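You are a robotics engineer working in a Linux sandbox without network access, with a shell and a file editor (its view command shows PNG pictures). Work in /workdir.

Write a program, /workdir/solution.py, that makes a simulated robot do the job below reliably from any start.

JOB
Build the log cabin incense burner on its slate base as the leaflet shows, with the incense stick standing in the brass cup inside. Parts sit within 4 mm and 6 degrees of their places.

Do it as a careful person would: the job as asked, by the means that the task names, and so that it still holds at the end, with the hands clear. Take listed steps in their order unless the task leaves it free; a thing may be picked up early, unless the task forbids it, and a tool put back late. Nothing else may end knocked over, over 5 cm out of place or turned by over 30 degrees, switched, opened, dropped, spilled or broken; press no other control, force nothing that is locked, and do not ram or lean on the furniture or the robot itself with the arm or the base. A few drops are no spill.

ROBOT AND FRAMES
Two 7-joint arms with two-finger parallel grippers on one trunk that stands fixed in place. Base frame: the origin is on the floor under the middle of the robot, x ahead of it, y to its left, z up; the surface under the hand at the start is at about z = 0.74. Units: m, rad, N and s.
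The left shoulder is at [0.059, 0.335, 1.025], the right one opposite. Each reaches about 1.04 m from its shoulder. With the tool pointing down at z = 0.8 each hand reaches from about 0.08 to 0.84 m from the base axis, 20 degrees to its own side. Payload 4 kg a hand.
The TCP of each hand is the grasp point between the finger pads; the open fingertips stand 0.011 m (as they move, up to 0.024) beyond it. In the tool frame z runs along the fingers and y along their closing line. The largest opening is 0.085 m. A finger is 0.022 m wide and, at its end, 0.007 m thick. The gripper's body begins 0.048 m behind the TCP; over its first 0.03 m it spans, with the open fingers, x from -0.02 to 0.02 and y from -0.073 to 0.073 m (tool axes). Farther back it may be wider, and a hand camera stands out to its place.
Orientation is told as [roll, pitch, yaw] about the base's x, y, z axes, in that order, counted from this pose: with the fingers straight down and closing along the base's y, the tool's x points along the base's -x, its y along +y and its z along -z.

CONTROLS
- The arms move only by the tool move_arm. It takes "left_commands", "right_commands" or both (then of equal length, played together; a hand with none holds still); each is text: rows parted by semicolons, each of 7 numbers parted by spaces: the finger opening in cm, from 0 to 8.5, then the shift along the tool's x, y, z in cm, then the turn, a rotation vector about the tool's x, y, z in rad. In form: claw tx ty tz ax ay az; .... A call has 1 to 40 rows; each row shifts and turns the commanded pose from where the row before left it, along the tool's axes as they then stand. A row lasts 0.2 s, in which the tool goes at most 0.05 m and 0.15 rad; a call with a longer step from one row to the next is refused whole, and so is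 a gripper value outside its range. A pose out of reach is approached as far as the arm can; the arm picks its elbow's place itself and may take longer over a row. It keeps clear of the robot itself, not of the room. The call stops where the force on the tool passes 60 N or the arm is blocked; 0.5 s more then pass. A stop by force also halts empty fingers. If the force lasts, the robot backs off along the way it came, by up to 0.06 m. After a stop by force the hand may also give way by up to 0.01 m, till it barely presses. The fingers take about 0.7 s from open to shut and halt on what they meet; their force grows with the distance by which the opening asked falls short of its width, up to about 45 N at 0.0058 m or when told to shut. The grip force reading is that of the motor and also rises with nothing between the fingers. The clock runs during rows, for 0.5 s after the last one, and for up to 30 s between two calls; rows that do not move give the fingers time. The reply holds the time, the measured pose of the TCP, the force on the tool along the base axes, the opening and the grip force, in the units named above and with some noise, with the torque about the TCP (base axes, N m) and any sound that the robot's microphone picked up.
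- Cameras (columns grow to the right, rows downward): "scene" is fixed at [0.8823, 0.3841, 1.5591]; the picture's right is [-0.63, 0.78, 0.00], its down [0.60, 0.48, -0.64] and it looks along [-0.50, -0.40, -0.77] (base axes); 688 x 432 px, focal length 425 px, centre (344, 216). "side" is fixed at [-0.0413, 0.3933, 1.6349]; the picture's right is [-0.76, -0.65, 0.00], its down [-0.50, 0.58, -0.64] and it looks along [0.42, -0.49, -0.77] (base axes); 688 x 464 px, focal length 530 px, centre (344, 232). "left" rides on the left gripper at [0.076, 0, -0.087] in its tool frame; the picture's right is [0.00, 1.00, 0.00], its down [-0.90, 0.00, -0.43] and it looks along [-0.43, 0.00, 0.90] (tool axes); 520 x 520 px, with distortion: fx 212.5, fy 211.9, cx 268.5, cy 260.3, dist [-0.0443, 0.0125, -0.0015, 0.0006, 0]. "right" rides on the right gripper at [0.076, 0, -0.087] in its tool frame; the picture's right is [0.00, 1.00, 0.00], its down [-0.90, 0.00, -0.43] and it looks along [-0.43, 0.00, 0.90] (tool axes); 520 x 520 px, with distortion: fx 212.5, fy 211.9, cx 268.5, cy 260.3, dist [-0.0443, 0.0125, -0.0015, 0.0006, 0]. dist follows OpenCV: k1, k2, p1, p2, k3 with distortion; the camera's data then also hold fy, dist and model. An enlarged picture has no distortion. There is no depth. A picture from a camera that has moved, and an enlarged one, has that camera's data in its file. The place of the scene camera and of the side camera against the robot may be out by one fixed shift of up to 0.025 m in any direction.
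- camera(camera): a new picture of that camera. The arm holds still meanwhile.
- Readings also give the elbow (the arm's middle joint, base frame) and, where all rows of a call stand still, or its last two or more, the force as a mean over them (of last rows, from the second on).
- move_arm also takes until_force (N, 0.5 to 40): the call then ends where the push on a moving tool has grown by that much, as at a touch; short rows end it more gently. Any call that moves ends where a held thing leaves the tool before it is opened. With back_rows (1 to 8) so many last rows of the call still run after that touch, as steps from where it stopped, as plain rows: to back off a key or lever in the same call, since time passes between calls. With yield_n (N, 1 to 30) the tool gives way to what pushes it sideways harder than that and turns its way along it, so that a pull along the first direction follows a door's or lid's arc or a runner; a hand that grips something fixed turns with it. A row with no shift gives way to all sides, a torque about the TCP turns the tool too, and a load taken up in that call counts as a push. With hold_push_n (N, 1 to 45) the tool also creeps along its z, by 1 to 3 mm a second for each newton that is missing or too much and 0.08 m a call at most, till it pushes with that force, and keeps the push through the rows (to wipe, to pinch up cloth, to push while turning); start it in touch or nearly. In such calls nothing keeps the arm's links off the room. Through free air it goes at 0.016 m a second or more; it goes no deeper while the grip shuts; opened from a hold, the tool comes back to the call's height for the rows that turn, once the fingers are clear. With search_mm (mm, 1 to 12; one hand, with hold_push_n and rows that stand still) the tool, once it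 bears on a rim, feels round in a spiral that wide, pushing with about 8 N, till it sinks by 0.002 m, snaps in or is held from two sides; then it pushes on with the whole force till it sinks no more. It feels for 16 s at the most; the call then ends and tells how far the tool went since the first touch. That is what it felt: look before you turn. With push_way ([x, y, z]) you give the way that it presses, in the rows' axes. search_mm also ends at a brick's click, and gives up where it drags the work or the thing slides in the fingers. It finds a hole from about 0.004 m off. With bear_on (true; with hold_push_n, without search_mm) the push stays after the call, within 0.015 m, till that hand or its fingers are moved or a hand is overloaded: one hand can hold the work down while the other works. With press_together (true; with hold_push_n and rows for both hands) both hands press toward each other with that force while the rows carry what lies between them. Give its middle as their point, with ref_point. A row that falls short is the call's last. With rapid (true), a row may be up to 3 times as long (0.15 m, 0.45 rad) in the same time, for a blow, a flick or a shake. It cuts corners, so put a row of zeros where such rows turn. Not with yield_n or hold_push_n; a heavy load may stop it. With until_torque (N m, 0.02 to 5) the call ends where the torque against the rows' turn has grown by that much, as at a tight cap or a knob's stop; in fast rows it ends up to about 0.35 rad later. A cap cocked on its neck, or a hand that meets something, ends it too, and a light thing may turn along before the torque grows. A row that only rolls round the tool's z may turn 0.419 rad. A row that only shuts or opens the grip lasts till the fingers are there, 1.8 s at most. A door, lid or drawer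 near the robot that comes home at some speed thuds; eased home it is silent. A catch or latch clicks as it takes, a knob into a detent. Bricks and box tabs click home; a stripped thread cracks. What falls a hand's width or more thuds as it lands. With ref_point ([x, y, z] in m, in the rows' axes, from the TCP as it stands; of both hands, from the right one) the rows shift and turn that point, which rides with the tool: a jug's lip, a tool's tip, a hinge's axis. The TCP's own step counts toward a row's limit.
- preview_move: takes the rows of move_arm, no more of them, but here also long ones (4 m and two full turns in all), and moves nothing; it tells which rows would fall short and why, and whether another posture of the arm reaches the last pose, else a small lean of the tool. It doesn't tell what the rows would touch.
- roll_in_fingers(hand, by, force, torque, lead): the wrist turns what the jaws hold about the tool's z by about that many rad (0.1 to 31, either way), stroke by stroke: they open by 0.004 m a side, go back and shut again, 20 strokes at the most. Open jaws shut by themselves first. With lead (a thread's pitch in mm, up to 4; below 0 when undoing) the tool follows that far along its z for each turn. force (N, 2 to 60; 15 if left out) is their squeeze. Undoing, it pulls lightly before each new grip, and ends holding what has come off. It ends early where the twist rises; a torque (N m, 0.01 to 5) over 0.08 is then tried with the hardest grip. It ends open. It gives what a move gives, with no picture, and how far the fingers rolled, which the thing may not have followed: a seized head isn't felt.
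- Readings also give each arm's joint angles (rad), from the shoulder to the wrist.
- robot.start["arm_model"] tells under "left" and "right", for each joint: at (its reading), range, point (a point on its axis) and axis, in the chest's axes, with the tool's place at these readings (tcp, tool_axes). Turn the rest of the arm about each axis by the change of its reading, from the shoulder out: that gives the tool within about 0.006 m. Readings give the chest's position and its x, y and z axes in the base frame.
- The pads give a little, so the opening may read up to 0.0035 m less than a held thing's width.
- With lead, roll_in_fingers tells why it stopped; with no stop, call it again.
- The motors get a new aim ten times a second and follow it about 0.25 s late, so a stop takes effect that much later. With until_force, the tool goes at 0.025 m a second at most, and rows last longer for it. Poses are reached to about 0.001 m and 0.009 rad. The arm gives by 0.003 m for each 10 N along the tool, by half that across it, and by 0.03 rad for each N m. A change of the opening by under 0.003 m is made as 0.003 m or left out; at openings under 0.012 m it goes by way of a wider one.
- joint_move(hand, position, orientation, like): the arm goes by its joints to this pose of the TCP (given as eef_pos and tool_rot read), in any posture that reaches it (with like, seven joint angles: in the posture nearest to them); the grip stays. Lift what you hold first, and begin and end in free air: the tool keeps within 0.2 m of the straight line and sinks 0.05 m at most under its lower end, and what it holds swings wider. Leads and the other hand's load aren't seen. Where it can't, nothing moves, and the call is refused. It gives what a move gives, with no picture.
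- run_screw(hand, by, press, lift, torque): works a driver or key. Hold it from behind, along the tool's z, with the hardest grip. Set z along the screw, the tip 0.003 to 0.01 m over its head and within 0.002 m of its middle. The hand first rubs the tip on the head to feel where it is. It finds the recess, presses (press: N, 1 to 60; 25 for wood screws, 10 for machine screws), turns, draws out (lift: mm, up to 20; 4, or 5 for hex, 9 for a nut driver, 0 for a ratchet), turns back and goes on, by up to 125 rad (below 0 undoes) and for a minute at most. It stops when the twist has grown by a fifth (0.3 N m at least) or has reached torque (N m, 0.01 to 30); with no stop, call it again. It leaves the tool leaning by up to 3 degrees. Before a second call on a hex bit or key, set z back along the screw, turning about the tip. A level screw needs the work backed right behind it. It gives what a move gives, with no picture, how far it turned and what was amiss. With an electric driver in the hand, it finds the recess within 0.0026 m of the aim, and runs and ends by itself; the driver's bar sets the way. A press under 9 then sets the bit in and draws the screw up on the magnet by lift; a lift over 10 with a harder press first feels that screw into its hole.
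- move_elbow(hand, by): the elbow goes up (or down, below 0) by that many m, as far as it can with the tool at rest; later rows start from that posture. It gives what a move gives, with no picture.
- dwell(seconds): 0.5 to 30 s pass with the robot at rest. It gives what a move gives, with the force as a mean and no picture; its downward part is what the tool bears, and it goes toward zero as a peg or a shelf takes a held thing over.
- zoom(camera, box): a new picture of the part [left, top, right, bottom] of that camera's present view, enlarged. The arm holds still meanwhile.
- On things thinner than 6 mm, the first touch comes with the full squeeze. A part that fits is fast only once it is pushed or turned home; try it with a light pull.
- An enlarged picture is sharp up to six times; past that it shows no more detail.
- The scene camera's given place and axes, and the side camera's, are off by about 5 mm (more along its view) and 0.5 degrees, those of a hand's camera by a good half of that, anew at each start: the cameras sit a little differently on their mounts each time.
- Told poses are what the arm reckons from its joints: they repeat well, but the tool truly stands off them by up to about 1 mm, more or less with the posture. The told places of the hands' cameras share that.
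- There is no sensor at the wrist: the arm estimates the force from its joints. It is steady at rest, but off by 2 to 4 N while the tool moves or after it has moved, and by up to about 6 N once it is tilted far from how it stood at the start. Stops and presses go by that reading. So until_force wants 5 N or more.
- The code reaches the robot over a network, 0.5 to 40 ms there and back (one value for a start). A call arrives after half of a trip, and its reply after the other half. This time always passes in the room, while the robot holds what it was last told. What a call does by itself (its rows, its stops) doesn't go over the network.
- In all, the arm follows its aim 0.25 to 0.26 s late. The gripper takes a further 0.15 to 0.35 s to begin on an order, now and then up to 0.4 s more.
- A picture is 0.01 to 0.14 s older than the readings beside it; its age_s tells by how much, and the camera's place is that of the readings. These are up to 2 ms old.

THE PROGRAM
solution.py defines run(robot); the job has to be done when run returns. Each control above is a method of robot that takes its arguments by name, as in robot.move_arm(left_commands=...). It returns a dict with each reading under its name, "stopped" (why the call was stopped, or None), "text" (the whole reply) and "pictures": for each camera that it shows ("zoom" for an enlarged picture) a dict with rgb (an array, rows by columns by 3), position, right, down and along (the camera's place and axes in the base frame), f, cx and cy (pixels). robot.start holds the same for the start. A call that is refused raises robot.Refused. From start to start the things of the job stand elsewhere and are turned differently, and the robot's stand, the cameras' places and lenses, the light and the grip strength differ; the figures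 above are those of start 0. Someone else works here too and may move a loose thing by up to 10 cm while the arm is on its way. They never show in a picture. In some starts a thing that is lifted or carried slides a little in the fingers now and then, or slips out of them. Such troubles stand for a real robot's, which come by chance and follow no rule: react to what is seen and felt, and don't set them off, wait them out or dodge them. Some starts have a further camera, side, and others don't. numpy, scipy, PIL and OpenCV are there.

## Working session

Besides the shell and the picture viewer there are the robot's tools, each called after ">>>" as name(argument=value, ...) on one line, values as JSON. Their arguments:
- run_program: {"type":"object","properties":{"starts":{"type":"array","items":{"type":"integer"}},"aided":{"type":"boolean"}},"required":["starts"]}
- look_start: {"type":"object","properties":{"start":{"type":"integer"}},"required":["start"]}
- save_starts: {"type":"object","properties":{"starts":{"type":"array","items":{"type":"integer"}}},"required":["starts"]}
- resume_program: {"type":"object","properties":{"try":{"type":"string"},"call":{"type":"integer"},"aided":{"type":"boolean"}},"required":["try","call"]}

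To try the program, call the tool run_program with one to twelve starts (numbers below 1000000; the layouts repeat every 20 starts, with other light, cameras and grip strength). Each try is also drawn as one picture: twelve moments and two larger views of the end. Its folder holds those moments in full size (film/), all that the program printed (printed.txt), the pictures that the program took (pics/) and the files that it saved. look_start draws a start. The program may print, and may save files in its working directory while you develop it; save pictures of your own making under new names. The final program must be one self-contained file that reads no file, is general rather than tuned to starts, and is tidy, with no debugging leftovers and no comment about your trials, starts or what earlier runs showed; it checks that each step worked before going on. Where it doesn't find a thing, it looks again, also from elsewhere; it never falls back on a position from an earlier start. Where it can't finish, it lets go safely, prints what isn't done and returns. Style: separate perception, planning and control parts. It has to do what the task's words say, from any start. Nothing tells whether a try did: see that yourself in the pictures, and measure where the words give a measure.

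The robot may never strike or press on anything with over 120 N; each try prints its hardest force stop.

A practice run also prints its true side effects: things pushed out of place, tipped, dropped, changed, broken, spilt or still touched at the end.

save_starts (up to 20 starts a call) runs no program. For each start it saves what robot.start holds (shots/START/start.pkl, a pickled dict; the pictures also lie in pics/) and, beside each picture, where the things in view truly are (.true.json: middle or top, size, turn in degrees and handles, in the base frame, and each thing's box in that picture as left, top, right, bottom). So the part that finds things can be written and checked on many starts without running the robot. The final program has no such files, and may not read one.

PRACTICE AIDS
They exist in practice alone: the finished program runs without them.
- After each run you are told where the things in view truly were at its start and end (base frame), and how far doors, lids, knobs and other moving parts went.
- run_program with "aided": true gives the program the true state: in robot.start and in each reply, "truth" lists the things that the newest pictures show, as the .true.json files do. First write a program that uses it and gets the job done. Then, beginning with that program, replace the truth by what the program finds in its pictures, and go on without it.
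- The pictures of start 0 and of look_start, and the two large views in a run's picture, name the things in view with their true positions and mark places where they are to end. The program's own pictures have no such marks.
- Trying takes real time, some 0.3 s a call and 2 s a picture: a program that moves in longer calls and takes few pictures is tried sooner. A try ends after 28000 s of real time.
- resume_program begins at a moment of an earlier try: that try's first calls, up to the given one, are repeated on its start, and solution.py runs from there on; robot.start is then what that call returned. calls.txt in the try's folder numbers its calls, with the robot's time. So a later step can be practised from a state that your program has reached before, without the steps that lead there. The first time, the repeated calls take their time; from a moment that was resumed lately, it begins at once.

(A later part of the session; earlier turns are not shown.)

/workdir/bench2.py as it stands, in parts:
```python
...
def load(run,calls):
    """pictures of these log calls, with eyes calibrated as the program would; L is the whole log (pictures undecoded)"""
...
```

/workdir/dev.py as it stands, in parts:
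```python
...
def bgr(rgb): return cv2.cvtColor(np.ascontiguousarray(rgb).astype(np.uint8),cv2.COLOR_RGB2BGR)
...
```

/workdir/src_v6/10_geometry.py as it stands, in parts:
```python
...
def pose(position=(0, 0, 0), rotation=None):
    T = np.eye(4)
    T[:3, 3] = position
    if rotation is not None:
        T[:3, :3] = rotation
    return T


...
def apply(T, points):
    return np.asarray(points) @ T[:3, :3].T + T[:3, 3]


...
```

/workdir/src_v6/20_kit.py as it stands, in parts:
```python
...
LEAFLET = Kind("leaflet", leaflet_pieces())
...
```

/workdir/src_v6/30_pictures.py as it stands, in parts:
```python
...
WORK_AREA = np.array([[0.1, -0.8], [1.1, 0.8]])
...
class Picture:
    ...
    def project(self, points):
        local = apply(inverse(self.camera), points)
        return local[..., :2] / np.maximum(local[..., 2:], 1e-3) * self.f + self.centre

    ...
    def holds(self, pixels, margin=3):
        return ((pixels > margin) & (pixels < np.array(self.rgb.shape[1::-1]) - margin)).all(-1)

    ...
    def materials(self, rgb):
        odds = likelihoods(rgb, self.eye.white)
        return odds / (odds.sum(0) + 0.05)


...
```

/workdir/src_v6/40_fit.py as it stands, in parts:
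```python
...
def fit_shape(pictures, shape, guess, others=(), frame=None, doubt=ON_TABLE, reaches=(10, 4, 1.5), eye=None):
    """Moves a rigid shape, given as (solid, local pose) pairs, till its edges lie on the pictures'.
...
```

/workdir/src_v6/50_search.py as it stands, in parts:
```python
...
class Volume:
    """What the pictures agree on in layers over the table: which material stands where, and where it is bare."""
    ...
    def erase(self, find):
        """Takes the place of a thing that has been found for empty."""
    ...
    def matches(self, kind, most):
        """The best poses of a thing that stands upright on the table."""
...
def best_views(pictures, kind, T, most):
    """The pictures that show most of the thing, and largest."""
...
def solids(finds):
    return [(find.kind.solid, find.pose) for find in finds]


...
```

View /workdir/runs/027_start81/film.png

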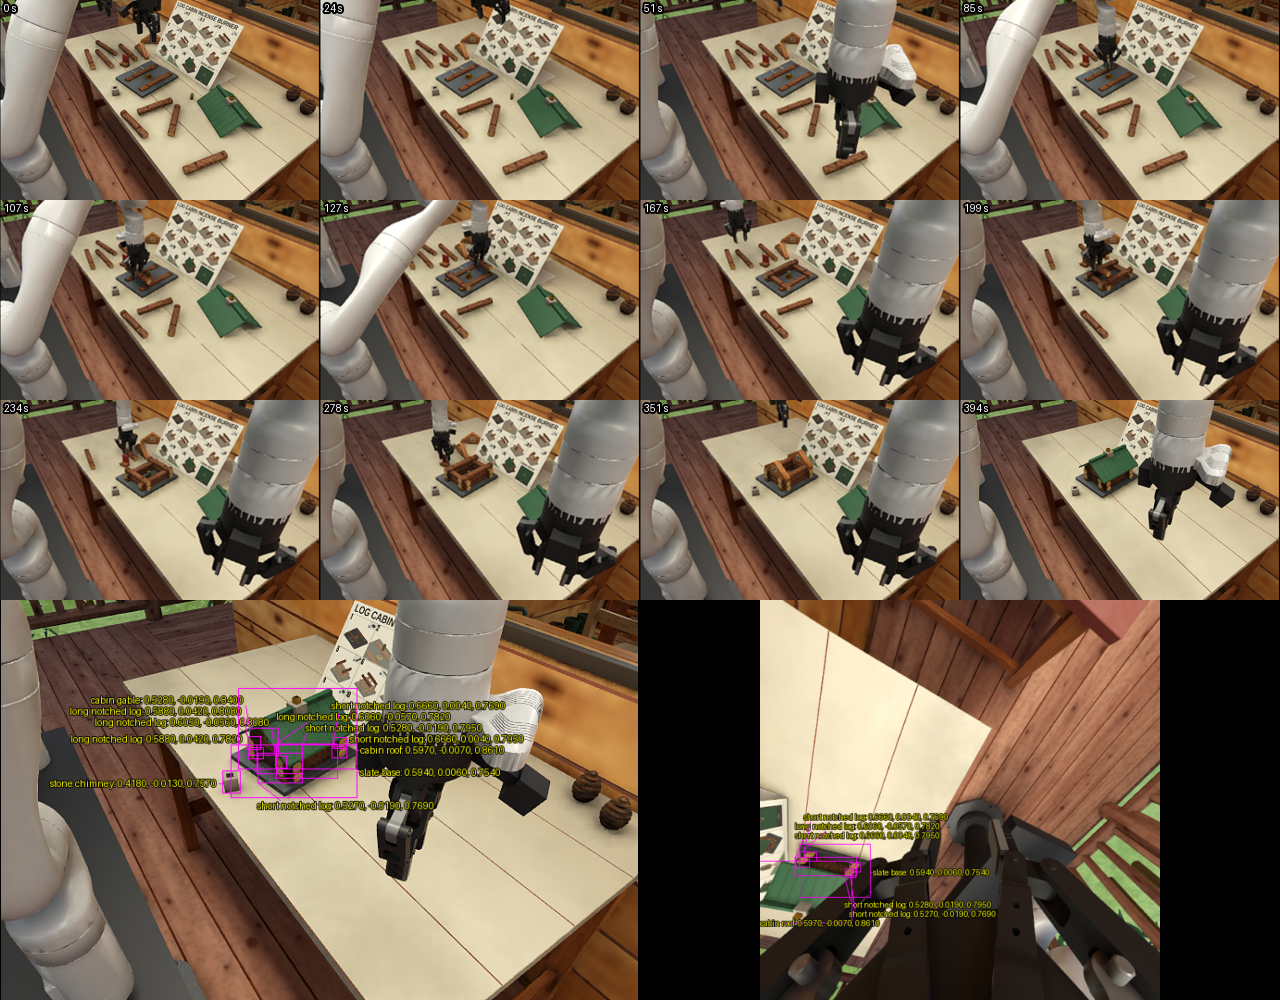

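```bash
cd /workdir; cat src/50_search.py src/52_strays.py
```

```text
# ---------------------------------------------------------------------------
# Perception: searching the table
# ---------------------------------------------------------------------------

CELL = 0.004
LAYERS = np.array([4, 11, 19, 29, 40, 52, 68]) * MM
PRINTED, BARE = len(COLOURS), len(COLOURS) + 1
Find = collections.namedtuple("Find", "kind pose score rest", defaults=[1.0, 0])


class Volume:
    """What the pictures agree on in layers over the table: which material stands where, and where it is bare."""

    def __init__(self, pictures, area, screens=()):
        self.xs, self.ys = (np.arange(low, high, CELL) for low, high in area.T)
        flat = np.stack(np.meshgrid(self.xs, self.ys, indexing="ij"), -1)
        self.cells = np.zeros((BARE + 1, len(LAYERS), *flat.shape[:2]), np.float32)
        stuff, bare = self.cells[:BARE], self.cells[BARE]
        views = np.zeros_like(bare)
        for picture in pictures:
            odds = picture.materials(cv2.GaussianBlur(picture.rgb, (0, 0), 0.7))
            odds = [*odds, odds[[STONE, SLATE, GREEN]].sum(0)]
            clear = picture.clear_of_hand * picture.spread(picture.expect(solids(screens), picture.grid)[2] == TABLE)
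            for k, height in enumerate(LAYERS):
                pixels = picture.project(np.dstack([flat, np.full(flat.shape[:2], TABLE_TOP + height)]))
                seen = picture.holds(pixels) * picture.sample(pixels, clear)
                shows = np.array([picture.sample(pixels, image) for image in odds]) * seen
                bare[k] = np.maximum(bare[k], shows[TABLE])
                stuff[:, k] += shows
                views[k] += seen
        stuff /= np.maximum(views, 0.5)
        stuff[WOOD:PRINTED] *= 1 - 0.7 * bare
        bare[views < 0.5] = 0.5

    def table_outline(self):
        """The lowest and highest x and y of the table top."""
        top = cv2.morphologyEx((self.cells[BARE, 0] > 0.6).astype(np.uint8), cv2.MORPH_OPEN, np.ones((5, 5)))
        xs, ys = self.xs[top.sum(1) > 0.15 / CELL], self.ys[top.sum(0) > 0.1 / CELL]
        return np.array([[xs[0], ys[0]], [xs[-1], ys[-1]]]) if len(xs) and len(ys) else WORK_AREA

    def erase(self, find):
        """Takes the place of a thing that has been found for empty."""
        flat = np.stack(np.meshgrid(self.xs, self.ys, indexing="ij"), -1)
        near = np.linalg.norm(flat - find.pose[:2, 3], axis=2) < find.kind.solid.radius + 0.02
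        foot = np.c_[flat[near], np.full(near.sum(), TABLE_TOP + 0.01)]
        near[near] = find.kind.hull.clearance(apply(inverse(find.pose), foot)) < 0.006
        self.cells[:BARE, :, near] = 0
        self.cells[BARE][:, near] = 0.7

    def matches(self, kind, most):
        """The best poses of a thing that stands upright on the table."""
        inside, outside = probes(kind)
        pad = int(2 * kind.solid.radius / CELL) + 6
        size = self.cells.shape[2:]
        padded = functools.cache(lambda channel, layer: np.pad(self.cells[channel, layer], pad))

        def agreement(groups, heading, floor):
            product = np.ones(size, np.float32)
            for channel, points in groups:
                total = np.zeros(size, np.float32)
                cells = np.round(points[:, :2] @ turn(heading * UP)[:2, :2].T / CELL).astype(int) + pad
                for (i, j), layer in zip(cells, points[:, 2].astype(int)):
                    total += padded(channel, layer)[i:i + size[0], j:j + size[1]]
                product *= floor + total / len(points)
            return product ** (1 / len(groups))

        span = 2 * np.pi / kind.folds
        peaks = []
        for heading in np.linspace(0, span, int(span * min(kind.solid.radius, 0.15) / 0.008) + 1, endpoint=False):
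            score = agreement(inside, heading, 0.01) * agreement(outside, heading, 0.15)
            i, j = np.nonzero((score > 0.06) & (score == cv2.dilate(score, np.ones((5, 5), np.uint8))))
            peaks += zip(score[i, j], self.xs[i], self.ys[j], np.full(len(i), heading))
        chosen = []
        for score, x, y, heading in sorted(peaks, reverse=True):
            if len(chosen) == most or (chosen and score < 0.3 * chosen[0][0]):
                break
            if not any(np.hypot(x - u, y - v) < 0.018 and abs(wrap((heading - h) * 2 * np.pi / span)) < 2 / span
                       for _, u, v, h in chosen):
                chosen.append((score, x, y, heading))
        return [pose((x, y, TABLE_TOP), turn(heading * UP)) @ kind.rests[0] for _, x, y, heading in chosen]


@functools.cache
def probes(kind):
    """Points (x, y, layer) within an upright thing, by the material over them, and beside it, by side.

    Of the leaflet only the front counts, as it hides all behind that.
    """
    low, high = kind.solid.low[:2], kind.solid.high[:2]
    xs, ys = (np.arange(np.floor(a / CELL) - 3, b / CELL + 3) * CELL for a, b in zip(low, high))
    if kind is LEAFLET:
        ys = ys[ys < low[1] + 0.025]
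    grid = thinned(np.array(list(itertools.product(xs, ys, range(len(LAYERS))))), 12000)
    local = apply(inverse(kind.rests[0]), np.c_[grid[:, :2], LAYERS[grid[:, 2].astype(int)]])
    gap = kind.hull.clearance(local)
    within = np.flatnonzero((kind.solid.clearance(local) < -1.0 * MM) & (gap > -0.014))[:90]
    cover = np.array([kind.solid.cast(point + UP, -UP[None])[2][0] for point in local[within]])
    inside = [(material, grid[within[cover == material]]) for material in set(cover) if np.sum(cover == material) > 5]
    beside = grid[(gap > 4 * MM) & (gap < 9 * MM) & (grid[:, 2] < 4)]
    side = np.c_[low - beside[:, :2], beside[:, :2] - high].argmax(1)
    if kind is LEAFLET:
        return [(PRINTED, grid[within])], [(TABLE, beside[side == k][:14]) for k in set(side)]
    return inside, [(BARE, beside[side == k][:14]) for k in set(side)]


def thinned(rows, most):
    return rows[np.random.default_rng(0).permutation(len(rows))[:most]]


def best_views(pictures, kind, T, most):
    """The pictures that show most of the thing, and largest."""
    points = apply(T, thinned(kind.skin, 60))
    worth = []
    for picture in pictures:
        pixels = picture.project(points)
        share = np.mean(picture.holds(pixels) * picture.sample(pixels[None], picture.clear_of_hand)[0])
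        steep = unit(picture.camera[:3, 3] - T[:3, 3])[2]
        worth.append((share > 0.25) * share ** 2 * steep * picture.f / distance(picture.camera, T))
    return [pictures[k] for k in np.argsort(worth)[::-1][:most] if worth[k] > 0.15 * max(worth)]


def clash(a, b):
    """Whether two finds claim the same room; the base's cup is hollow for the stick."""
    def share(inner, outer):
        points = apply(inverse(outer.pose) @ inner.pose, thinned(inner.kind.skin, 150))
        points = 0.9 * points + 0.1 * points.mean(0)
        in_cup = (inner.kind is STICK and outer.kind is BASE) & (np.linalg.norm(points[:, :2], axis=1) < 0.011)
        return np.mean((outer.kind.solid.clearance(points) < -0.5 * MM) & ~in_cup)
    return distance(a.pose, b.pose) < a.kind.solid.radius + b.kind.solid.radius and max(share(a, b), share(b, a)) > 0.1


def solids(finds):
    return [(find.kind.solid, find.pose) for find in finds]


def length_credit(pictures, find, others):
    """How far to believe that a log is of its kind, from 0 to 1: long and short ones differ in little but
    where the wood ends, and that cannot be told against a wooden floor."""
    if find.kind not in LOGS:
        return 1.0
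    rows = np.array(list(itertools.product((-34, -26, -18, -12, -9, -6, 7, 10, 13), (-4, 0, 4), (0,)))) * MM
    credit = 1.0
    for end in both(1):
        points = apply(find.pose, (rows + [find.kind.solid.high[0], 0, 0]) * end)
        shares = collections.defaultdict(list)
        for picture in pictures:
            pixels = picture.project(points)
            _, _, material, which = picture.expect([*solids([find, *others]), picture.hand], pixels)
            seen = picture.holds(pixels) & (picture.sample(pixels[None], picture.clear_of_hand)[0] > 0.5)
            odds = picture.materials(picture.sample(pixels[None])[0])
            stretches = [("tip", (which == 0) & (rows[:, 0] > -0.015), 1 - odds[WOOD]),
                         ("beyond", np.isin(material, (TABLE, SLATE)), odds[WOOD]),
                         *((x, (which == 0) & (rows[:, 0] == x), odds[TABLE]) for x in rows[:9:3, 0])]
            for name, these, amiss in stretches:
                if np.sum(these & seen) > 2:
                    shares[name].append(amiss[these & seen].mean())
        if any((min if name == "beyond" else np.median)(values) > 0.65 for name, values in shares.items()):
            return 0.0
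        tip = apply(find.pose, (end * (find.kind.solid.high[0] - 0.012), 0, 0))[:2]
        if any((tip < picture.eye.table[0]).any() or (tip > picture.eye.table[1]).any() for picture in pictures):
            credit = 0.8
    return credit


def credited(pictures, finds, others):
    return [find._replace(score=find.score * length_credit(pictures, find, others)) for find in finds]


def search(pictures, volume, kinds, known=()):
    """Finds all things of these kinds that stand upright on the table, besides the known ones."""
    def fitted(find, others, reaches):
        views = best_views(pictures, find.kind, find.pose, 3)
        fit = fit_shape(views, find.kind.shape, find.pose, solids(others), reaches=reaches)
        return credited(views, [Find(find.kind, fit.pose, fit.score)], others)[0]

    def wanted(kind):
        return kind.count - sum(find.kind is kind for find in [*known, *found])

    found = []
    for least in (0.75, 0.6, 0.4):
        others = [*known, *found]
        for find in others:
            volume.erase(find)
        guesses = [Find(kind, T) for kind in kinds if wanted(kind) for T in volume.matches(kind, 3 * wanted(kind) + 5)]
        candidates = [fitted(guess, others, (24, 12, 6, 3) if guess.kind.solid.radius > 0.12 else (8, 4, 2.5))
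                      for guess in guesses if not any(clash(guess, find) for find in others)]
        for find in sorted(candidates, key=lambda find: -find.score):
            if find.score > least and wanted(find.kind) and not any(clash(find, other) for other in [*known, *found]):
                found.append(find)
    return [fitted(find, [*known, *found[:k], *found[k + 1:]], (4, 2.5)) for k, find in enumerate(found)]


# ---------------------------------------------------------------------------
# Perception: parts that have fallen and may lie anyhow
# ---------------------------------------------------------------------------

ANYHOW = np.array([0.02, 0.02, 0.01, 0.25, 0.25, 0.3])
SEAT_PLAY = np.array([0.0008, 0.0008, 0.0004, 0.003, 0.003, 0.02])
VIEW_PLAY = np.array([0.0015, 0.0015, 0.0004, 0.003, 0.003, 0.01])
STRAY_HEIGHT = 0.18


def surprise(picture, kind, known):
    """Two images: how much each pixel speaks for one more thing of this kind, and how far the known things are."""
    depth, _, material, _ = picture.expect(solids(known), picture.grid)
    expected = cv2.dilate(picture.spread(np.isin(material, [*kind.solid.materials, FLOOR])), np.ones((4, 4)))
    odds = picture.materials(cv2.GaussianBlur(picture.rgb, (0, 0), 0.7))
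    shows = odds[np.unique(kind.solid.materials)].sum(0)
    return shows * (1 - expected) - 1.5 * (odds.sum(0) - shows), picture.spread(np.minimum(depth, 9))


class Clues:
    """How well each spot over a part of the table agrees with one more thing of a kind being there."""

    def __init__(self, pictures, kind, known, area):
        self.kind = kind
        self.corner = np.r_[area[0], TABLE_TOP]
        axes = [np.arange(*ends, CELL) for ends in zip(self.corner, np.r_[area[1], TABLE_TOP + STRAY_HEIGHT])]
        grid = np.stack(np.meshgrid(*axes, indexing="ij"), -1).reshape(len(axes[0]), -1, 3)
        total, views = np.full(grid.shape[:2], -0.3), np.full(grid.shape[:2], 0.6)
        for picture in pictures:
            worth, depth = surprise(picture, kind, known)
            pixels = picture.project(grid)
            in_front = np.linalg.norm(grid - picture.camera[:3, 3], axis=2) < picture.sample(pixels, depth) + CELL
            seen = picture.holds(pixels) * in_front * picture.sample(pixels, picture.clear_of_hand)
            total += seen * picture.sample(pixels, worth)
            views += seen
        self.worth = (total / views).reshape([len(axis) for axis in axes])
        self.random = np.random.default_rng(0)
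        points = self.random.uniform(kind.solid.low, kind.solid.high, (6000, 3))
        self.probes = points[kind.solid.clearance(points) < -0.5 * MM][:90] - kind.solid.middle

    def scores(self, middles, rotations):
        cells = (middles[:, None] + self.probes @ rotations.transpose(0, 2, 1) - self.corner) / CELL
        return ndimage.map_coordinates(self.worth, cells.transpose(2, 0, 1), order=1, cval=-1.5).mean(1)

    def guesses(self, rest, tilt, most):
        """The likeliest poses that are tilted from this rest by about `tilt` at most."""
        hot = np.argwhere(self.worth > max(0.15, 0.35 * self.worth.max())) * CELL + self.corner
        if not len(hot):
            return []
        random, count = self.random, 4000
        rotations = (turn(random.uniform(-tilt, tilt, (count, 3)) * [1, 1, 0])
                     @ turn(random.uniform(-np.pi, np.pi, (count, 1)) * UP) @ rest[:3, :3])
        middles = random.choice(hot, count) - np.einsum("nij,nj->ni", rotations, random.choice(self.probes, count))
        best = np.argsort(-self.scores(middles, rotations))[:70]
        middles, rotations = middles[best], rotations[best]
        scores = self.scores(middles, rotations)
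        for size in np.geomspace(0.008, 0.0012, 120):
            steps = random.normal(0, size, (len(best), 6)) * (random.random((len(best), 6)) < 0.5)
            turns = steps[:, 3:] / self.kind.solid.radius * [tilt > 0, tilt > 0, 1]
            moved, turned = middles + steps[:, :3], turn(turns) @ rotations
            new = self.scores(moved, turned)
            better = new > scores
            middles[better], rotations[better], scores[better] = moved[better], turned[better], new[better]
        chosen = []
        for k in np.argsort(-scores):
            if len(chosen) == most or scores[k] < max(0.5 * scores.max(), 0.0):
                break
            T = pose(middles[k], rotations[k]) @ pose(-self.kind.solid.middle)
            if all(self.kind.mismatch(T, other) > 0.006 for other in chosen):
                chosen.append(T)
        return chosen


def resting(kind, T):
    """The poses near this one in which the part rests on the table, each with its rest's number."""
    middle = apply(T, kind.solid.middle)
    for number, rest in enumerate(kind.rests):
        R = max(((T @ S @ inverse(rest))[:3, :3] for S in kind.symmetries), key=lambda R: R[2, 2])
        level = pose(TABLE_TOP * UP, turn(np.arctan2(R[1, 0] - R[0, 1], R[0, 0] + R[1, 1]) * UP)) @ rest
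        off = middle - apply(level, kind.solid.middle)
        if R[2, 2] > 0.55 and abs(off[2]) < 0.015:
            yield number, shifted(level, off * [1, 1, 0])


def propped(find, known):
    """Whether a part in this pose stays above the table and touches something."""
    points = apply(find.pose, find.kind.skin)
    gaps = [other.kind.solid.clearance(apply(inverse(other.pose), points)).min() for other in known
            if distance(find.pose, other.pose) < 2 * (find.kind.solid.radius + other.kind.solid.radius)]
    return points[:, 2].min() > TABLE_TOP - 0.004 and min(gaps, default=1) < 0.005


def refit(pictures, kind, T, known, doubt=ANYHOW, reaches=(9, 4, 2)):
    frame = pose(apply(T, kind.solid.middle))
    return fit_shape(best_views(pictures, kind, T, 4), kind.shape, T, solids(known), frame, doubt, reaches)


def rolls(kind, T):
    """The pose and, for a log, those that look much the same."""
    return [T @ about("x", degrees) for degrees in ((0, 45, 90, -45) if kind in LOGS else (0,))]


def explain(pictures, kind, guesses, known, places, doubted=()):
    """The likeliest find near one of these poses: seated in one of the places, resting on the table or, if that
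    fits clearly better, propped up on a known or doubted thing. Its score is zero if none of these can be."""
    finds, levels = [], []
    for T in (rolled for guess in guesses for rolled in rolls(kind, guess)):
        free = refit(pictures, kind, T, known, reaches=(6, 3, 1.5))
        askew = Find(kind, free.pose, free.score - 0.05 - 0.6 / np.sqrt(free.seen + 1), None)
        finds += [askew] if propped(askew, [*known, *doubted]) else []
        for number, level in resting(kind, T):
            if all(kind.mismatch(level, other) > 0.004 for other in levels):
                levels.append(level)
                fit = refit(pictures, kind, level, known, ON_TABLE, (8, 3, 1.5))
                finds.append(Find(kind, fit.pose, fit.score, number))
    finds = [find for find in finds if not any(clash(find, other) for other in known)]
    finds += [Find(kind, place, refit(pictures, kind, place, known, SEAT_PLAY, (2.5, 1.2)).score, None)
              for place in places if any(kind.mismatch(place, guess) < 0.025 for guess in guesses)]
    return max(credited(pictures, finds, known), key=lambda find: find.score, default=Find(kind, guesses[0], 0.0))


def search_stray(pictures, kind, known, area):
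    """Rough finds of one more part of this kind, however it lies; the best come first."""
    clues = Clues(pictures, kind, known, area)
    reaches = (30, 22, 15, 9, 4, 2) if kind is ROOF else (9, 4, 2)
    fits = [refit(pictures, kind, T, known, reaches=reaches) for rest in kind.rests for tilt in (0.0, 0.9)
            for T in clues.guesses(rest, tilt, 4)]
    finds = credited(pictures, [Find(kind, fit.pose, fit.score, None) for fit in fits], known)
    return sorted(finds, key=lambda find: -find.score)


def unmoved(pictures, find, others):
    """Whether most pictures that show a thing's place show it there; one that is hidden passes."""
    fits = [refit([picture], find.kind, find.pose, others, VIEW_PLAY, (3, 1.5)) for picture in pictures]
    seen = sum(fit.seen for fit in fits)
    return seen < 10 or sum(fit.score * fit.seen for fit in fits) / seen > 0.72
```

```bash
cd /workdir; cat src/30_pictures.py src/40_fit.py src/05_materials.py; cat dev.py; cat show.py
```

```text
# ---------------------------------------------------------------------------
# Perception: pictures and colours
# ---------------------------------------------------------------------------

# Colours as log ratios to the table's own. For each material: its range of lightness, then
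# red minus green (dark end, light end, spread) and blue minus green (the same).
COLOURS = np.array([
    [-0.80, 0.35, 0.035, -0.015, 0.014, -0.045, 0.02, 0.017],
    [-1.70, -0.30, 0.51, 0.28, 0.055, -0.43, -0.11, 0.105],
    [-1.20, -0.20, -0.10, -0.08, 0.022, 0.16, 0.15, 0.026],
    [-1.70, -0.35, -0.54, -0.40, 0.070, -0.33, -0.07, 0.065],
    [-1.80, -0.35, 1.13, 0.62, 0.125, -0.20, 0.10, 0.075],
    [-1.90, -0.35, 0.10, 0.00, 0.035, -0.52, -0.36, 0.080],
    [-1.05, 0.40, 0.08, -0.025, 0.022, -0.045, 0.105, 0.026],
    [-2.20, 0.20, 0.53, 0.05, 0.090, -1.80, -0.62, 0.230],
    [-3.50, -1.25, 0.08, 0.00, 0.040, -0.02, 0.05, 0.050]], np.float32)
DARK_LEVEL = 6.0
WORK_AREA = np.array([[0.1, -0.8], [1.1, 0.8]])


def likelihoods(rgb, white):
    """How likely each material (first axis) is to show these colours."""
    level = (rgb / white).max(-1, keepdims=True)
    clipped = (rgb > 244) & (rgb.min(-1, keepdims=True) < 250)
    rgb = np.where(clipped, np.maximum(rgb, white * level), rgb)
    logs = np.log((rgb + DARK_LEVEL) / (white + DARK_LEVEL)).astype(np.float32)
    light, red, blue = logs.mean(-1), logs[..., 0] - logs[..., 1], logs[..., 2] - logs[..., 1]
    grain = (1.2 / (rgb.mean(-1) + DARK_LEVEL)).astype(np.float32) ** 2
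    grain += (0.05 * np.minimum(light + 0.6, 0)) ** 2
    odds = []
    for dark, bright, red0, red1, red_spread, blue0, blue1, blue_spread in COLOURS:
        inside = np.clip(light, dark, bright)
        share = (inside - dark) / (bright - dark)
        red_var, blue_var = red_spread ** 2 + grain, blue_spread ** 2 + grain
        misfit = ((red - red0 - share * (red1 - red0)) ** 2 / red_var
                  + (blue - blue0 - share * (blue1 - blue0)) ** 2 / blue_var
                  + ((light - inside) / np.where(light > bright, 0.15, 0.3)) ** 2)
        odds.append((1 + misfit / 8) ** -5 / np.sqrt(red_var * blue_var) / (bright - dark))
    return np.array(odds)


def camera_pose(data):
    u, _, vt = np.linalg.svd(np.c_[data["right"], data["down"], data["along"]])
    return pose(data["position"], u @ vt)


class Eye:
    """What is known of one hand's camera: its mount, the mount's error, and the table's colour and outline."""

    def __init__(self, data, reading):
        self.lens = data
        self.mount = inverse(reading) @ camera_pose(data)
        self.pairs = [(reading, camera_pose(data))]
        self.offset = np.zeros(3)
        self.error = np.zeros(6)
        self.white = np.full(3, 200.0)
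        self.table = WORK_AREA

    def compare(self, data, reading):
        """The camera's told places stand off the tool's readings by a small fixed shift, which the wrist's
        turns tell apart from the mount."""
        self.pairs.append((reading, camera_pose(data)))
        rows = [np.c_[tool[:3, :3], np.eye(3)] for tool, _ in self.pairs] + [0.2 * np.eye(6)[3:]]
        gaps = [camera[:3, 3] - tool[:3, 3] for tool, camera in self.pairs] + [np.zeros(3)]
        self.mount[:3, 3], self.offset = np.split(np.linalg.lstsq(np.vstack(rows), np.hstack(gaps), rcond=None)[0], 2)

    def correction(self):
        return nudged(np.eye(4), self.error)


class Picture:
    """An undistorted picture from a hand's camera."""

    def __init__(self, data, eye, gap):
        self.rgb = np.asarray(data["rgb"], np.float32)
        self.eye = eye
        self.told = camera_pose(data)
        self.f = data["f"]
        self.centre = np.array([data["cx"], data["cy"]])
        self.tool = self.told @ inverse(eye.mount)
        self.hand = (hand_solid(round(gap / MM) - 2, False), self.tool)

    @property
    def camera(self):
        return self.told @ self.eye.correction()

    def project(self, points):
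        local = apply(inverse(self.camera), points)
        return local[..., :2] / np.maximum(local[..., 2:], 1e-3) * self.f + self.centre

    def rays(self, pixels):
        flat = (pixels - self.centre) / self.f
        return unit(np.c_[flat, np.ones(len(flat))]) @ self.camera[:3, :3].T

    def expect(self, bodies, pixels):
        """What should show at these pixels, as `cast_all` tells it; beyond the table's edge it is the floor."""
        origin, rays = self.camera[:3, 3], self.rays(pixels)
        depth, normal, material, which = cast_all(bodies, origin, rays)
        ground = origin[:2] + rays[:, :2] * (TABLE_TOP - origin[2]) / np.minimum(rays[:, 2:], -1e-3)
        low, high = self.eye.table
        material[(which < 0) & ((ground < low + 0.004) | (ground > high - 0.004)).any(1)] = FLOOR
        return depth, normal, material, which

    @property
    def grid(self):
        """The middles of the picture's blocks of 3 by 3 pixels."""
        height, width = self.rgb.shape[:2]
        return np.stack(np.meshgrid(np.arange(0, width, 3), np.arange(0, height, 3)), -1).reshape(-1, 2) + 1.5

    def spread(self, values):
        """An image of the picture's size from a value for each point of the grid."""
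        height, width = self.rgb.shape[:2]
        small = values.reshape(-1, (width + 2) // 3).astype(np.float32)
        return cv2.resize(small, None, fx=3, fy=3, interpolation=cv2.INTER_NEAREST)[:height, :width]

    def holds(self, pixels, margin=3):
        return ((pixels > margin) & (pixels < np.array(self.rgb.shape[1::-1]) - margin)).all(-1)

    def sample(self, pixels, image=None):
        """Values of the picture (or of an image of its size) at a 2-d array of pixel places."""
        at = (pixels - 0.5).astype(np.float32)
        image = self.rgb if image is None else image
        return cv2.remap(image, at, None, cv2.INTER_LINEAR, borderMode=cv2.BORDER_REPLICATE)

    def clear_of_hand(self):
        """An image that is 1 where the hand's own fingers do not hide the view."""
        mask = np.ones(self.rgb.shape[:2], np.float32)
        for piece in self.hand[0].pieces[2:]:
            corners = self.project(apply(self.tool, piece.points)).clip(-9000, 9000)
            cv2.fillConvexPoly(mask, cv2.convexHull(corners.astype(np.int32)), 0)
        body = self.project(apply(self.tool, [(0.024, 0, -0.047)]))[0, 1]
        mask[max(int(body), 0):] = 0
        return mask

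    def materials(self, rgb):
        odds = likelihoods(rgb, self.eye.white)
        return odds / (odds.sum(0) + 0.05)


def table_colour(picture):
    """The table's colour from a picture of its middle, even where a channel is clipped."""
    middle = itertools.product(np.linspace(0.42, 0.7, 50), np.linspace(-0.3, 0.3, 100), [TABLE_TOP])
    pixels = picture.project(np.array(list(middle)))[None]
    colours = picture.sample(pixels)[picture.holds(pixels) & (picture.sample(pixels, picture.clear_of_hand) > 0.5)]
    light = colours.mean(1)
    lit = colours[light > 0.8 * np.percentile(light, 80)]
    weakest = np.median(lit, 0).argmin()
    whole = lit[lit.max(1) < 250]
    if len(whole) < 0.02 * len(lit):
        return np.median(lit, 0)
    tint = np.median(whole / whole[:, weakest, None], 0)
    return tint * np.median(lit[:, weakest])


# ---------------------------------------------------------------------------
# Perception: fitting a shape's edges to pictures
# ---------------------------------------------------------------------------

ON_TABLE = np.array([0.03, 0.03, 0.0003, 0.001, 0.001, 0.3])
MOUNT_DOUBT = np.array([0.003, 0.003, 0.005, 0.005, 0.005, 0.005])
Fit = collections.namedtuple("Fit", "pose score seen doubt")


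def outline(picture, bodies, others, most):
    """Points on the edges of (solid, pose) pairs that the picture should show.

    Gives their places, pixels and normals in the picture, the materials on the two sides and how
    clear an edge to expect (1 where the material changes).
    """
    origin = picture.camera[:3, 3]
    starts, ends, owners = [], [], []
    for k, (solid, T) in enumerate(bodies):
        towards = apply(inverse(T), origin) - solid.edges.mean(1)
        front = np.einsum("efi,ei->ef", solid.edge_faces, towards) > 0
        sharp = (solid.edge_faces[:, 0] * solid.edge_faces[:, 1]).sum(1) < 0.75
        edges = apply(T, solid.edges[(front[:, 0] != front[:, 1]) | (front.all(1) & sharp)])
        starts.append(edges[:, 0])
        ends.append(edges[:, 1])
        owners.append(np.full(len(edges), k))
    starts, ends, owners = np.vstack(starts), np.vstack(ends), np.concatenate(owners)
    lengths = np.linalg.norm(np.cross(ends - starts, unit(starts - origin)), axis=1)
    run = np.r_[0, np.cumsum(lengths)]
    pixel = distance(picture.camera, bodies[0][1]) / picture.f
    spacing = max(4 * pixel, run[-1] / (8 * most))
    along = np.arange(spacing / 2, run[-1], spacing)
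    edge = np.searchsorted(run, along) - 1
    way = ends[edge] - starts[edge]
    points = starts[edge] + way * ((along - run[edge]) / lengths[edge])[:, None]
    keep = np.flatnonzero(picture.holds(picture.project(points), 6))
    keep = keep[::len(keep) // (3 * most) + 1]
    points, way, owners = points[keep], way[keep], owners[edge[keep]]
    for k, (solid, T) in enumerate(bodies):
        mine = np.flatnonzero(owners == k)
        owners[mine[solid.clearance(apply(inverse(T), points[mine])) < -0.3 * MM]] = -1
    points, way = points[owners >= 0], way[owners >= 0]
    pixels = picture.project(points)
    normals = unit(picture.project(points + MM * unit(way)) - pixels)[:, ::-1] * [-1, 1]

    scene = [*bodies, *others, picture.hand]
    offset = max(1.5, 0.5 * MM / pixel)
    sides = picture.expect(scene, np.vstack([pixels - offset * normals, pixels + offset * normals]))
    depth, face, material, which = (a.reshape(2, len(points), *a.shape[1:]) for a in sides)
    reach = np.linalg.norm(points - origin, axis=1)
    nearest = which[depth.argmin(0), np.arange(len(points))]
    shown = ((depth.max(0) > reach - 2 * MM) & (np.abs(depth.min(0) - reach) < 10 * MM)
             & (nearest < len(bodies)) & (which != len(scene) - 1).all(0))
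    step = np.minimum(depth.max(0), 9) - np.minimum(depth.min(0), 9) > 12 * MM
    crease = (face[0] * face[1]).sum(1) < 0.75
    floor = (material == FLOOR).any(0)
    clarity = np.select([floor, material[0] != material[1], step, crease], [0.4, 1.0, 0.4, 0.2], 0.0) * shown
    keep = clarity > 0
    return points[keep], pixels[keep], normals[keep], material[:, keep], clarity[keep]


def edges_across(picture, pixels, normals, materials, reach):
    """The four likeliest edges within reach (in pixels) of each point: offsets and weights."""
    count, half = len(pixels), 20
    stride = np.maximum(1.0, reach / (half - 4))
    steps = np.arange(-half, half + 1)
    across = (stride[:, None] * steps)[:, :, None, None] * normals[:, None, None]
    beside = np.linspace(-2.4, 2.4, 4)[:, None] * (normals[:, ::-1] * [-1, 1])[:, None, None]
    grid = pixels[:, None, None] + across + beside
    profile = picture.sample(grid.reshape(count, -1, 2)).reshape(count, len(steps), -1, 3).mean(2)
    slope = np.linalg.norm(ndimage.gaussian_filter1d(profile, 0.9, axis=1, order=1), axis=2)
    contrast = slope / (ndimage.uniform_filter1d(profile.mean(2), 5, axis=1) + 20)

    rows = np.arange(count)
    odds = likelihoods(profile, picture.eye.white)
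    odds[OLIVE] += odds[BLACK]  # in the fingers' shade the stick loses its colour
    odds = np.concatenate([np.sqrt(odds / (odds.max(0) + 0.02)), np.full_like(odds[:1], 0.7)])
    window = np.array([1, 1, 1, 0, 0, 0, 0, 0, 0]) / 3
    before = ndimage.correlate1d(odds[materials[0], rows], window, axis=1, mode="nearest")
    after = ndimage.correlate1d(odds[materials[1], rows], window[::-1], axis=1, mode="nearest")
    suits = (0.03 + before) * (0.03 + after)
    weight = suits * contrast ** 2 / (contrast ** 2 + 0.06 ** 2) * np.sqrt(slope / (slope.max(1, keepdims=True) + 1e-6))
    weight *= (slope >= np.roll(slope, 1, 1)) & (slope > np.roll(slope, -1, 1)) & (np.abs(steps) < half - 2)

    best = np.clip(np.argsort(-weight, axis=1)[:, :4], 1, 2 * half - 1)
    left, peak, right = (slope[rows[:, None], best + k] for k in (-1, 0, 1))
    fine = np.clip(0.5 * (left - right) / np.minimum(left - 2 * peak + right, -1e-3), -0.5, 0.5)
    return (steps[best] + fine) * stride[:, None], weight[rows[:, None], best]


def edge_evidence(picture, bodies, others, reach, most):
    """Edge points with the direction in which the picture fixes each, and candidate offsets in m."""
    points, pixels, normals, materials, clarity = outline(picture, bodies, others, most)
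    if len(points) < 4:
        return None
    camera = picture.camera
    local = apply(inverse(camera), points)
    gradient = np.c_[normals, -(normals * local[:, :2]).sum(1) / local[:, 2]]
    pixel = local[:, 2] / picture.f / np.linalg.norm(gradient, axis=1)
    offsets, weights = edges_across(picture, pixels, normals, materials, reach / pixel)
    share = np.full(len(points), min(1.0, 60 / clarity.sum()))
    return dict(points=points, ways=unit(gradient) @ camera[:3, :3].T, offsets=offsets * pixel[:, None],
                weights=weights, pixel=pixel, clarity=clarity, share=share,
                camera=np.c_[-unit(gradient), -np.cross(local, unit(gradient))])


def fit_shape(pictures, shape, guess, others=(), frame=None, doubt=ON_TABLE, reaches=(10, 4, 1.5), eye=None):
    """Moves a rigid shape, given as (solid, local pose) pairs, till its edges lie on the pictures'.

    The guess is trusted as far as `doubt` says, along and about the axes of `frame`. With `eye`, that
    camera's mount is corrected as well. `seen` counts the points on clear edges that the pictures
    should show, and the score is the share of them that were found.
    """
    frame = pose(guess[:3, 3]) if frame is None else frame
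    trust = 1 / np.r_[doubt, MOUNT_DOUBT if eye else np.full(6, 1e-7)] ** 2
    state = np.r_[np.zeros(6), eye.error if eye else np.zeros(6)]
    T = guess
    for reach in np.array(reaches) * MM:
        bodies = [(solid, T @ local) for solid, local in shape]
        found = [edge_evidence(p, bodies, others, reach, 250 if reach > 5 * MM else 450) for p in pictures]
        found = [e for e in found if e]
        if not found:
            return Fit(guess, 0.0, 0.0, np.full(6, np.inf))
        e = {key: np.concatenate([f[key] for f in found]) for key in found[0]}
        ways = e["ways"] @ frame[:3, :3]
        arms = apply(inverse(frame), e["points"]) - state[:3]
        J = np.c_[ways, np.cross(arms, ways), e["camera"]]
        change = np.zeros(12)
        for blur in reach * np.array([0.5, 0.4, 0.3, 0.22, 0.16, 0.12]):
            sigma = np.sqrt(blur ** 2 + (0.2 * MM) ** 2 + (0.4 * e["pixel"]) ** 2)
            misses = e["offsets"] - (J @ change)[:, None]
            belief = e["weights"] * np.exp(-0.5 * (misses / sigma[:, None]) ** 2)
            belief /= belief.sum(1, keepdims=True) + 0.06
            weight = e["clarity"] * e["share"] / sigma ** 2
            information = (J.T * (weight * belief.sum(1))) @ J + np.diag(trust)
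            pull = J.T @ (weight * (belief * misses).sum(1)) - trust * (state + change)
            change += np.linalg.solve(information, pull)
        state += change
        T = frame @ nudged(np.eye(4), state[:6]) @ inverse(frame) @ guess
        if eye:
            eye.error = state[6:].copy()
    close = np.abs(e["offsets"] - (J @ change)[:, None]) < (0.6 * MM + e["pixel"])[:, None]
    met = np.minimum((e["weights"] * close).max(1) / 0.25, 1)
    counts = e["clarity"] ** 3
    spread = np.sqrt(np.diag(np.linalg.inv(information))[:6])
    return Fit(T, float(met @ counts / (counts.sum() + 3)), float(counts.sum()), spread)
TABLE, WOOD, SLATE, GREEN, RED, OLIVE, STONE, BRASS, BLACK, FLOOR = range(10)


import glob,pickle,sys,json,time
exec(''.join(open(f).read() for f in sorted(glob.glob('/workdir/src/*.py'))))
from mont import mont
def bgr(rgb): return cv2.cvtColor(np.ascontiguousarray(rgb).astype(np.uint8),cv2.COLOR_RGB2BGR)
TN={'slate base':BASE,'incense stick':STICK,'short notched log':SHORT_LOG,'long notched log':LONG_LOG,'cabin gable':GABLE,'cabin doorway':DOORWAY,'cabin roof':ROOF,'stone chimney':CHIMNEY,'log cabin leaflet':LEAFLET}
def true_finds(things):
    return [Find(TN[t['name']],pose(t['centre'])@about('z',t['yaw'])@pose(-TN[t['name']].solid.middle),1) for t in things if t['name'] in TN]
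def pose_err(kind,A,B):
    return min((distance(A@S@pose(kind.solid.middle),B@pose(kind.solid.middle))*1000+(0 if kind is STICK else angle(A@S,B)*57.3),distance(A@S@pose(kind.solid.middle),B@pose(kind.solid.middle))*1000,0 if kind is STICK else angle(A@S,B)*57.3) for S in kind.symmetries)[1:]
def toolof(r,s): return pose(r[s+'_eef_pos'],Rotation.from_euler('xyz',r[s+'_tool_rot']).as_matrix()@np.diag([-1.,1,-1]))
def log_pictures(L):
    st=L[0][2]; eyes={s:Eye(st['pictures'][s],toolof(st,s)) for s in('left','right')}; out=[]; last=st
    for n,k,r in L:
        if 'time_s' in r: last=r
        if n=='zoom' and k['camera'] in eyes:
            p=Picture(r['pictures']['zoom'],eyes[k['camera']],last[k['camera']+'_finger_gap']); p.side=k['camera']; p.truth=r.get('truth'); p.t=last['time_s']; out.append(p)
    return eyes,out
def draw(p,bodies,col=(0,255,255)):
    im=bgr(p.rgb).copy()
    for b in bodies:
        try: px=outline(p,[b],[o for o in bodies if o is not b],900)[1]
        except Exception as e: continue
        for u,v in px: cv2.circle(im,(int(u),int(v)),0,col,-1)
    return im
def all_true(i):
    seen={}
    for f in sorted(glob.glob(f'/workdir/shots/{i}/pics/*.true.json')):
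        for t in json.load(open(f))['things']: seen[(t['name'],tuple(t['centre']))]=t
    return list(seen.values())
def load_log(run,last=None):
    L=pickle.load(open(glob.glob(f'/workdir/runs/{run}*/log.pkl')[0] if not run.endswith('pkl') else run,'rb'))[:last]
    for _,_,r in L:
        for p in r['pictures'].values(): p['rgb']=cv2.imdecode(p['rgb'],1)
    return L
np.set_printoptions(linewidth=200,suppress=True)
def log_truth(L):
    seen={}
    for _,_,r in L:
        for t in r.get('truth') or []: seen[(t['name'],tuple(t['centre']))]=t
    return true_finds(seen.values())
def survey_log(run):
    L=load_log(run); eyes,P=log_pictures(L); truth=log_truth(L)
    if run.startswith('008'): P=P[1::3]
    tb=[t for t in truth if t.kind is BASE][0].pose
    for s,e in eyes.items():
        mine=[p for p in P if p.side==s]; p=[q for q in mine if q.f<210][1 if run.startswith('007') else 0]
        g=np.dstack(np.meshgrid(np.arange(.4,.7,.005),np.arange(-.3,.3,.005),[0.74])).reshape(-1,3); px=p.project(g); px=px[p.holds(px)]
        e.white=table_colour(p.sample(px[None])[0])
        f=fit_shape(mine,BASE.shape,tb,eye=e,reaches=(12,6,3,1.5,1.2))
    return P,truth,Find(BASE,f.pose,1)
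def colour_samples(p,bodies,rng,n=400):
    u,v=np.meshgrid(np.arange(0,520,4)+.5,np.arange(0,520,4)+.5); px=np.c_[u.ravel(),v.ravel()]; r=p.rays(px); o=p.camera[:3,3]
    d,_,m,w=cast_all(bodies,o,r); X=o+r*((0.74-o[2])/np.minimum(r[:,2],-1e-3))[:,None]
    m=np.where((w<0)&~((X[:,0]>.38)&(X[:,0]<.75)&(np.abs(X[:,1])<.45)),-1,m).reshape(u.shape); m[p.clear_of_hand[::4,::4]<.5]=-1
    out=[]
    for k in range(9):
        e=cv2.erode((m==k).astype(np.uint8),np.ones((3,3) if k not in(OLIVE,STONE,RED) or p.f>210 else (2,2)))>0
        c=p.rgb[::4,::4][e]
        if len(c): out.append((k,c[rng.permutation(len(c))[:n]],p.eye.white))
    return out
def colour_report(data):
  for k,n in enumerate('TABLE WOOD SLATE GREEN RED OLIVE STONE BRASS BLACK PAPER'.split()):
    D=[(c,t) for kk,c,t in data if kk==k]
    if not D: continue
    f=np.vstack([np.log((c+6)/(t+6)) for c,t in D]);u=f[:,0]-f[:,1];v=f[:,2]-f[:,1];l=f.mean(1)
    odds=np.hstack([material_odds(c,t) for c,t in D]); print(n,len(f),np.round(odds.mean(1),2),end='\n   ')
    for a in np.arange(-2.4,0.6,0.3):
        s=(l>=a)&(l<a+0.3)
        if s.mean()>0.015: print('[%.2f %d%% u%.2f/%.3f v%.2f/%.3f]'%(a+.15,100*s.mean(),np.median(u[s]),1.48*np.median(np.abs(u[s]-np.median(u[s]))),np.median(v[s]),1.48*np.median(np.abs(v[s]-np.median(v[s])))),end=' ')
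    print()
"""show.py RUN call call ... -> /tmp/m.png montage of zoom pictures, by index in log.pkl"""
import sys,cv2,numpy as np,pickle
L=pickle.load(open(f'/workdir/runs/{sys.argv[1]}/log.pkl','rb')); ims=[]
for c in sys.argv[2:]:
    c=int(c)
    while 'zoom' not in L[c][2]['pictures']: c-=1
    im=cv2.imdecode(L[c][2]['pictures']['zoom']['rgb'],1)[...,::-1]
    im=cv2.resize(im,(400,400),interpolation=cv2.INTER_AREA); cv2.putText(im,str(c),(5,18),0,0.6,(0,0,255),2); ims.append(im)
while len(ims)%3 and len(ims)>3: ims.append(np.zeros_like(ims[0]))
cv2.imwrite('/tmp/m.png',np.vstack([np.hstack(ims[i:i+3]) for i in range(0,len(ims),3)]))
```

```bash
cd /workdir; export OMP_NUM_THREADS=1; cat > t57.py <<'E'
import sys
from bench2 import *
run=sys.argv[1]; kind=globals()[sys.argv[2]]
L,P,W,truth,base=load(run,[])
tr=[t for t in truth if t.kind is kind][0]; print(tr.pose[:3,3], W[0].eye.table)
leaf=[t for t in truth if t.kind is LEAFLET]
V=Volume(W,WORK_AREA,leaf)
for t in truth:
    if t.kind is not kind: V.erase(t)
for T in V.matches(kind,8):
    views=best_views(W,kind,T,3)
    f=fit_shape(views,kind.shape,T,solids([t for t in truth if t.kind is not kind]),reaches=(8,4,2.5)); print(np.round(T[:3,3]*1000),np.round(f.pose[:3,3]*1000),round(f.score,2),round(f.seen),[p.call for p in views])
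views=best_views(W,kind,tr.pose,3)
f=fit_shape(views,kind.shape,tr.pose,solids([t for t in truth if t.kind is not kind]),reaches=(8,4,2.5)); print('true',np.round(f.pose[:3,3]*1000),round(f.score,2),round(f.seen),[p.call for p in views])
ims=[]
for p in W:
    px=p.project(apply(tr.pose,kind.solid.middle)[None])[0]
    if p.holds(px[None],20)[0]:
        u,v=px.astype(int); im=bgr(p.rgb)[v-20:v+20,u-20:u+20]; ims.append(cv2.resize(im,(240,240),interpolation=cv2.INTER_CUBIC)); 
        c=p.rgb[v-2:v+3,u-2:u+3].reshape(-1,3).mean(0); print(p.call,p.side,c.round(),p.eye.white.round(),p.materials(c[None]).ravel().round(2))
cv2.imwrite('/tmp/m.png',np.hstack(ims))
E
python t57.py 027_start81 CHIMNEY
```

```text
[ 0.418 -0.013  0.74 ] [[ 0.368 -0.644]
 [ 1.076  0.644]]
[416. -12. 740.] [419. -12. 739.] 0.55 85 [3, 18, 15]
[416. -12. 740.] [416. -12. 740.] 0.42 88 [3, 18, 15]
[416. -12. 740.] [419. -12. 739.] 0.51 89 [3, 18, 15]
[1004. -440.  740.] [ 998. -439.  740.] 0.31 12 [11]
[1004. -440.  740.] [ 998. -438.  740.] 0.23 21 [11]
[1008. -440.  740.] [1004. -436.  740.] 0.26 13 [11]
[ 972. -536.  740.] [ 977. -542.  740.] 0.18 15 [13]
[ 972. -540.  740.] [ 966. -537.  740.] 0.23 15 [13]
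true [419. -12. 739.] 0.57 94 [3, 18, 15]
18 left [65. 55. 41.] [199. 177. 142.] [0.62 0.   0.   0.   0.   0.   0.35 0.   0.03]
26 left [54. 43. 35.] [199. 177. 142.] [0.18 0.   0.   0.   0.   0.   0.53 0.   0.28]
28 left [147. 126. 103.] [199. 177. 142.] [0.23 0.   0.   0.   0.   0.   0.77 0.   0.  ]
30 left [162. 140. 116.] [199. 177. 142.] [0.14 0.   0.   0.   0.   0.   0.86 0.   0.  ]
3 right [95. 85. 64.] [246. 227. 182.] [0.83 0.   0.   0.   0.   0.   0.17 0.   0.01]
11 right [40. 32. 22.] [246. 227. 182.] [0.08 0.   0.01 0.   0.   0.02 0.3  0.   0.59]
13 right [126. 110.  85.] [246. 227. 182.] [0.45 0.   0.   0.   0.   0.   0.55 0.   0.  ]
15 right [153. 134. 108.] [246. 227. 182.] [0.13 0.   0.   0.   0.   0.   0.87 0.   0.  ]
```

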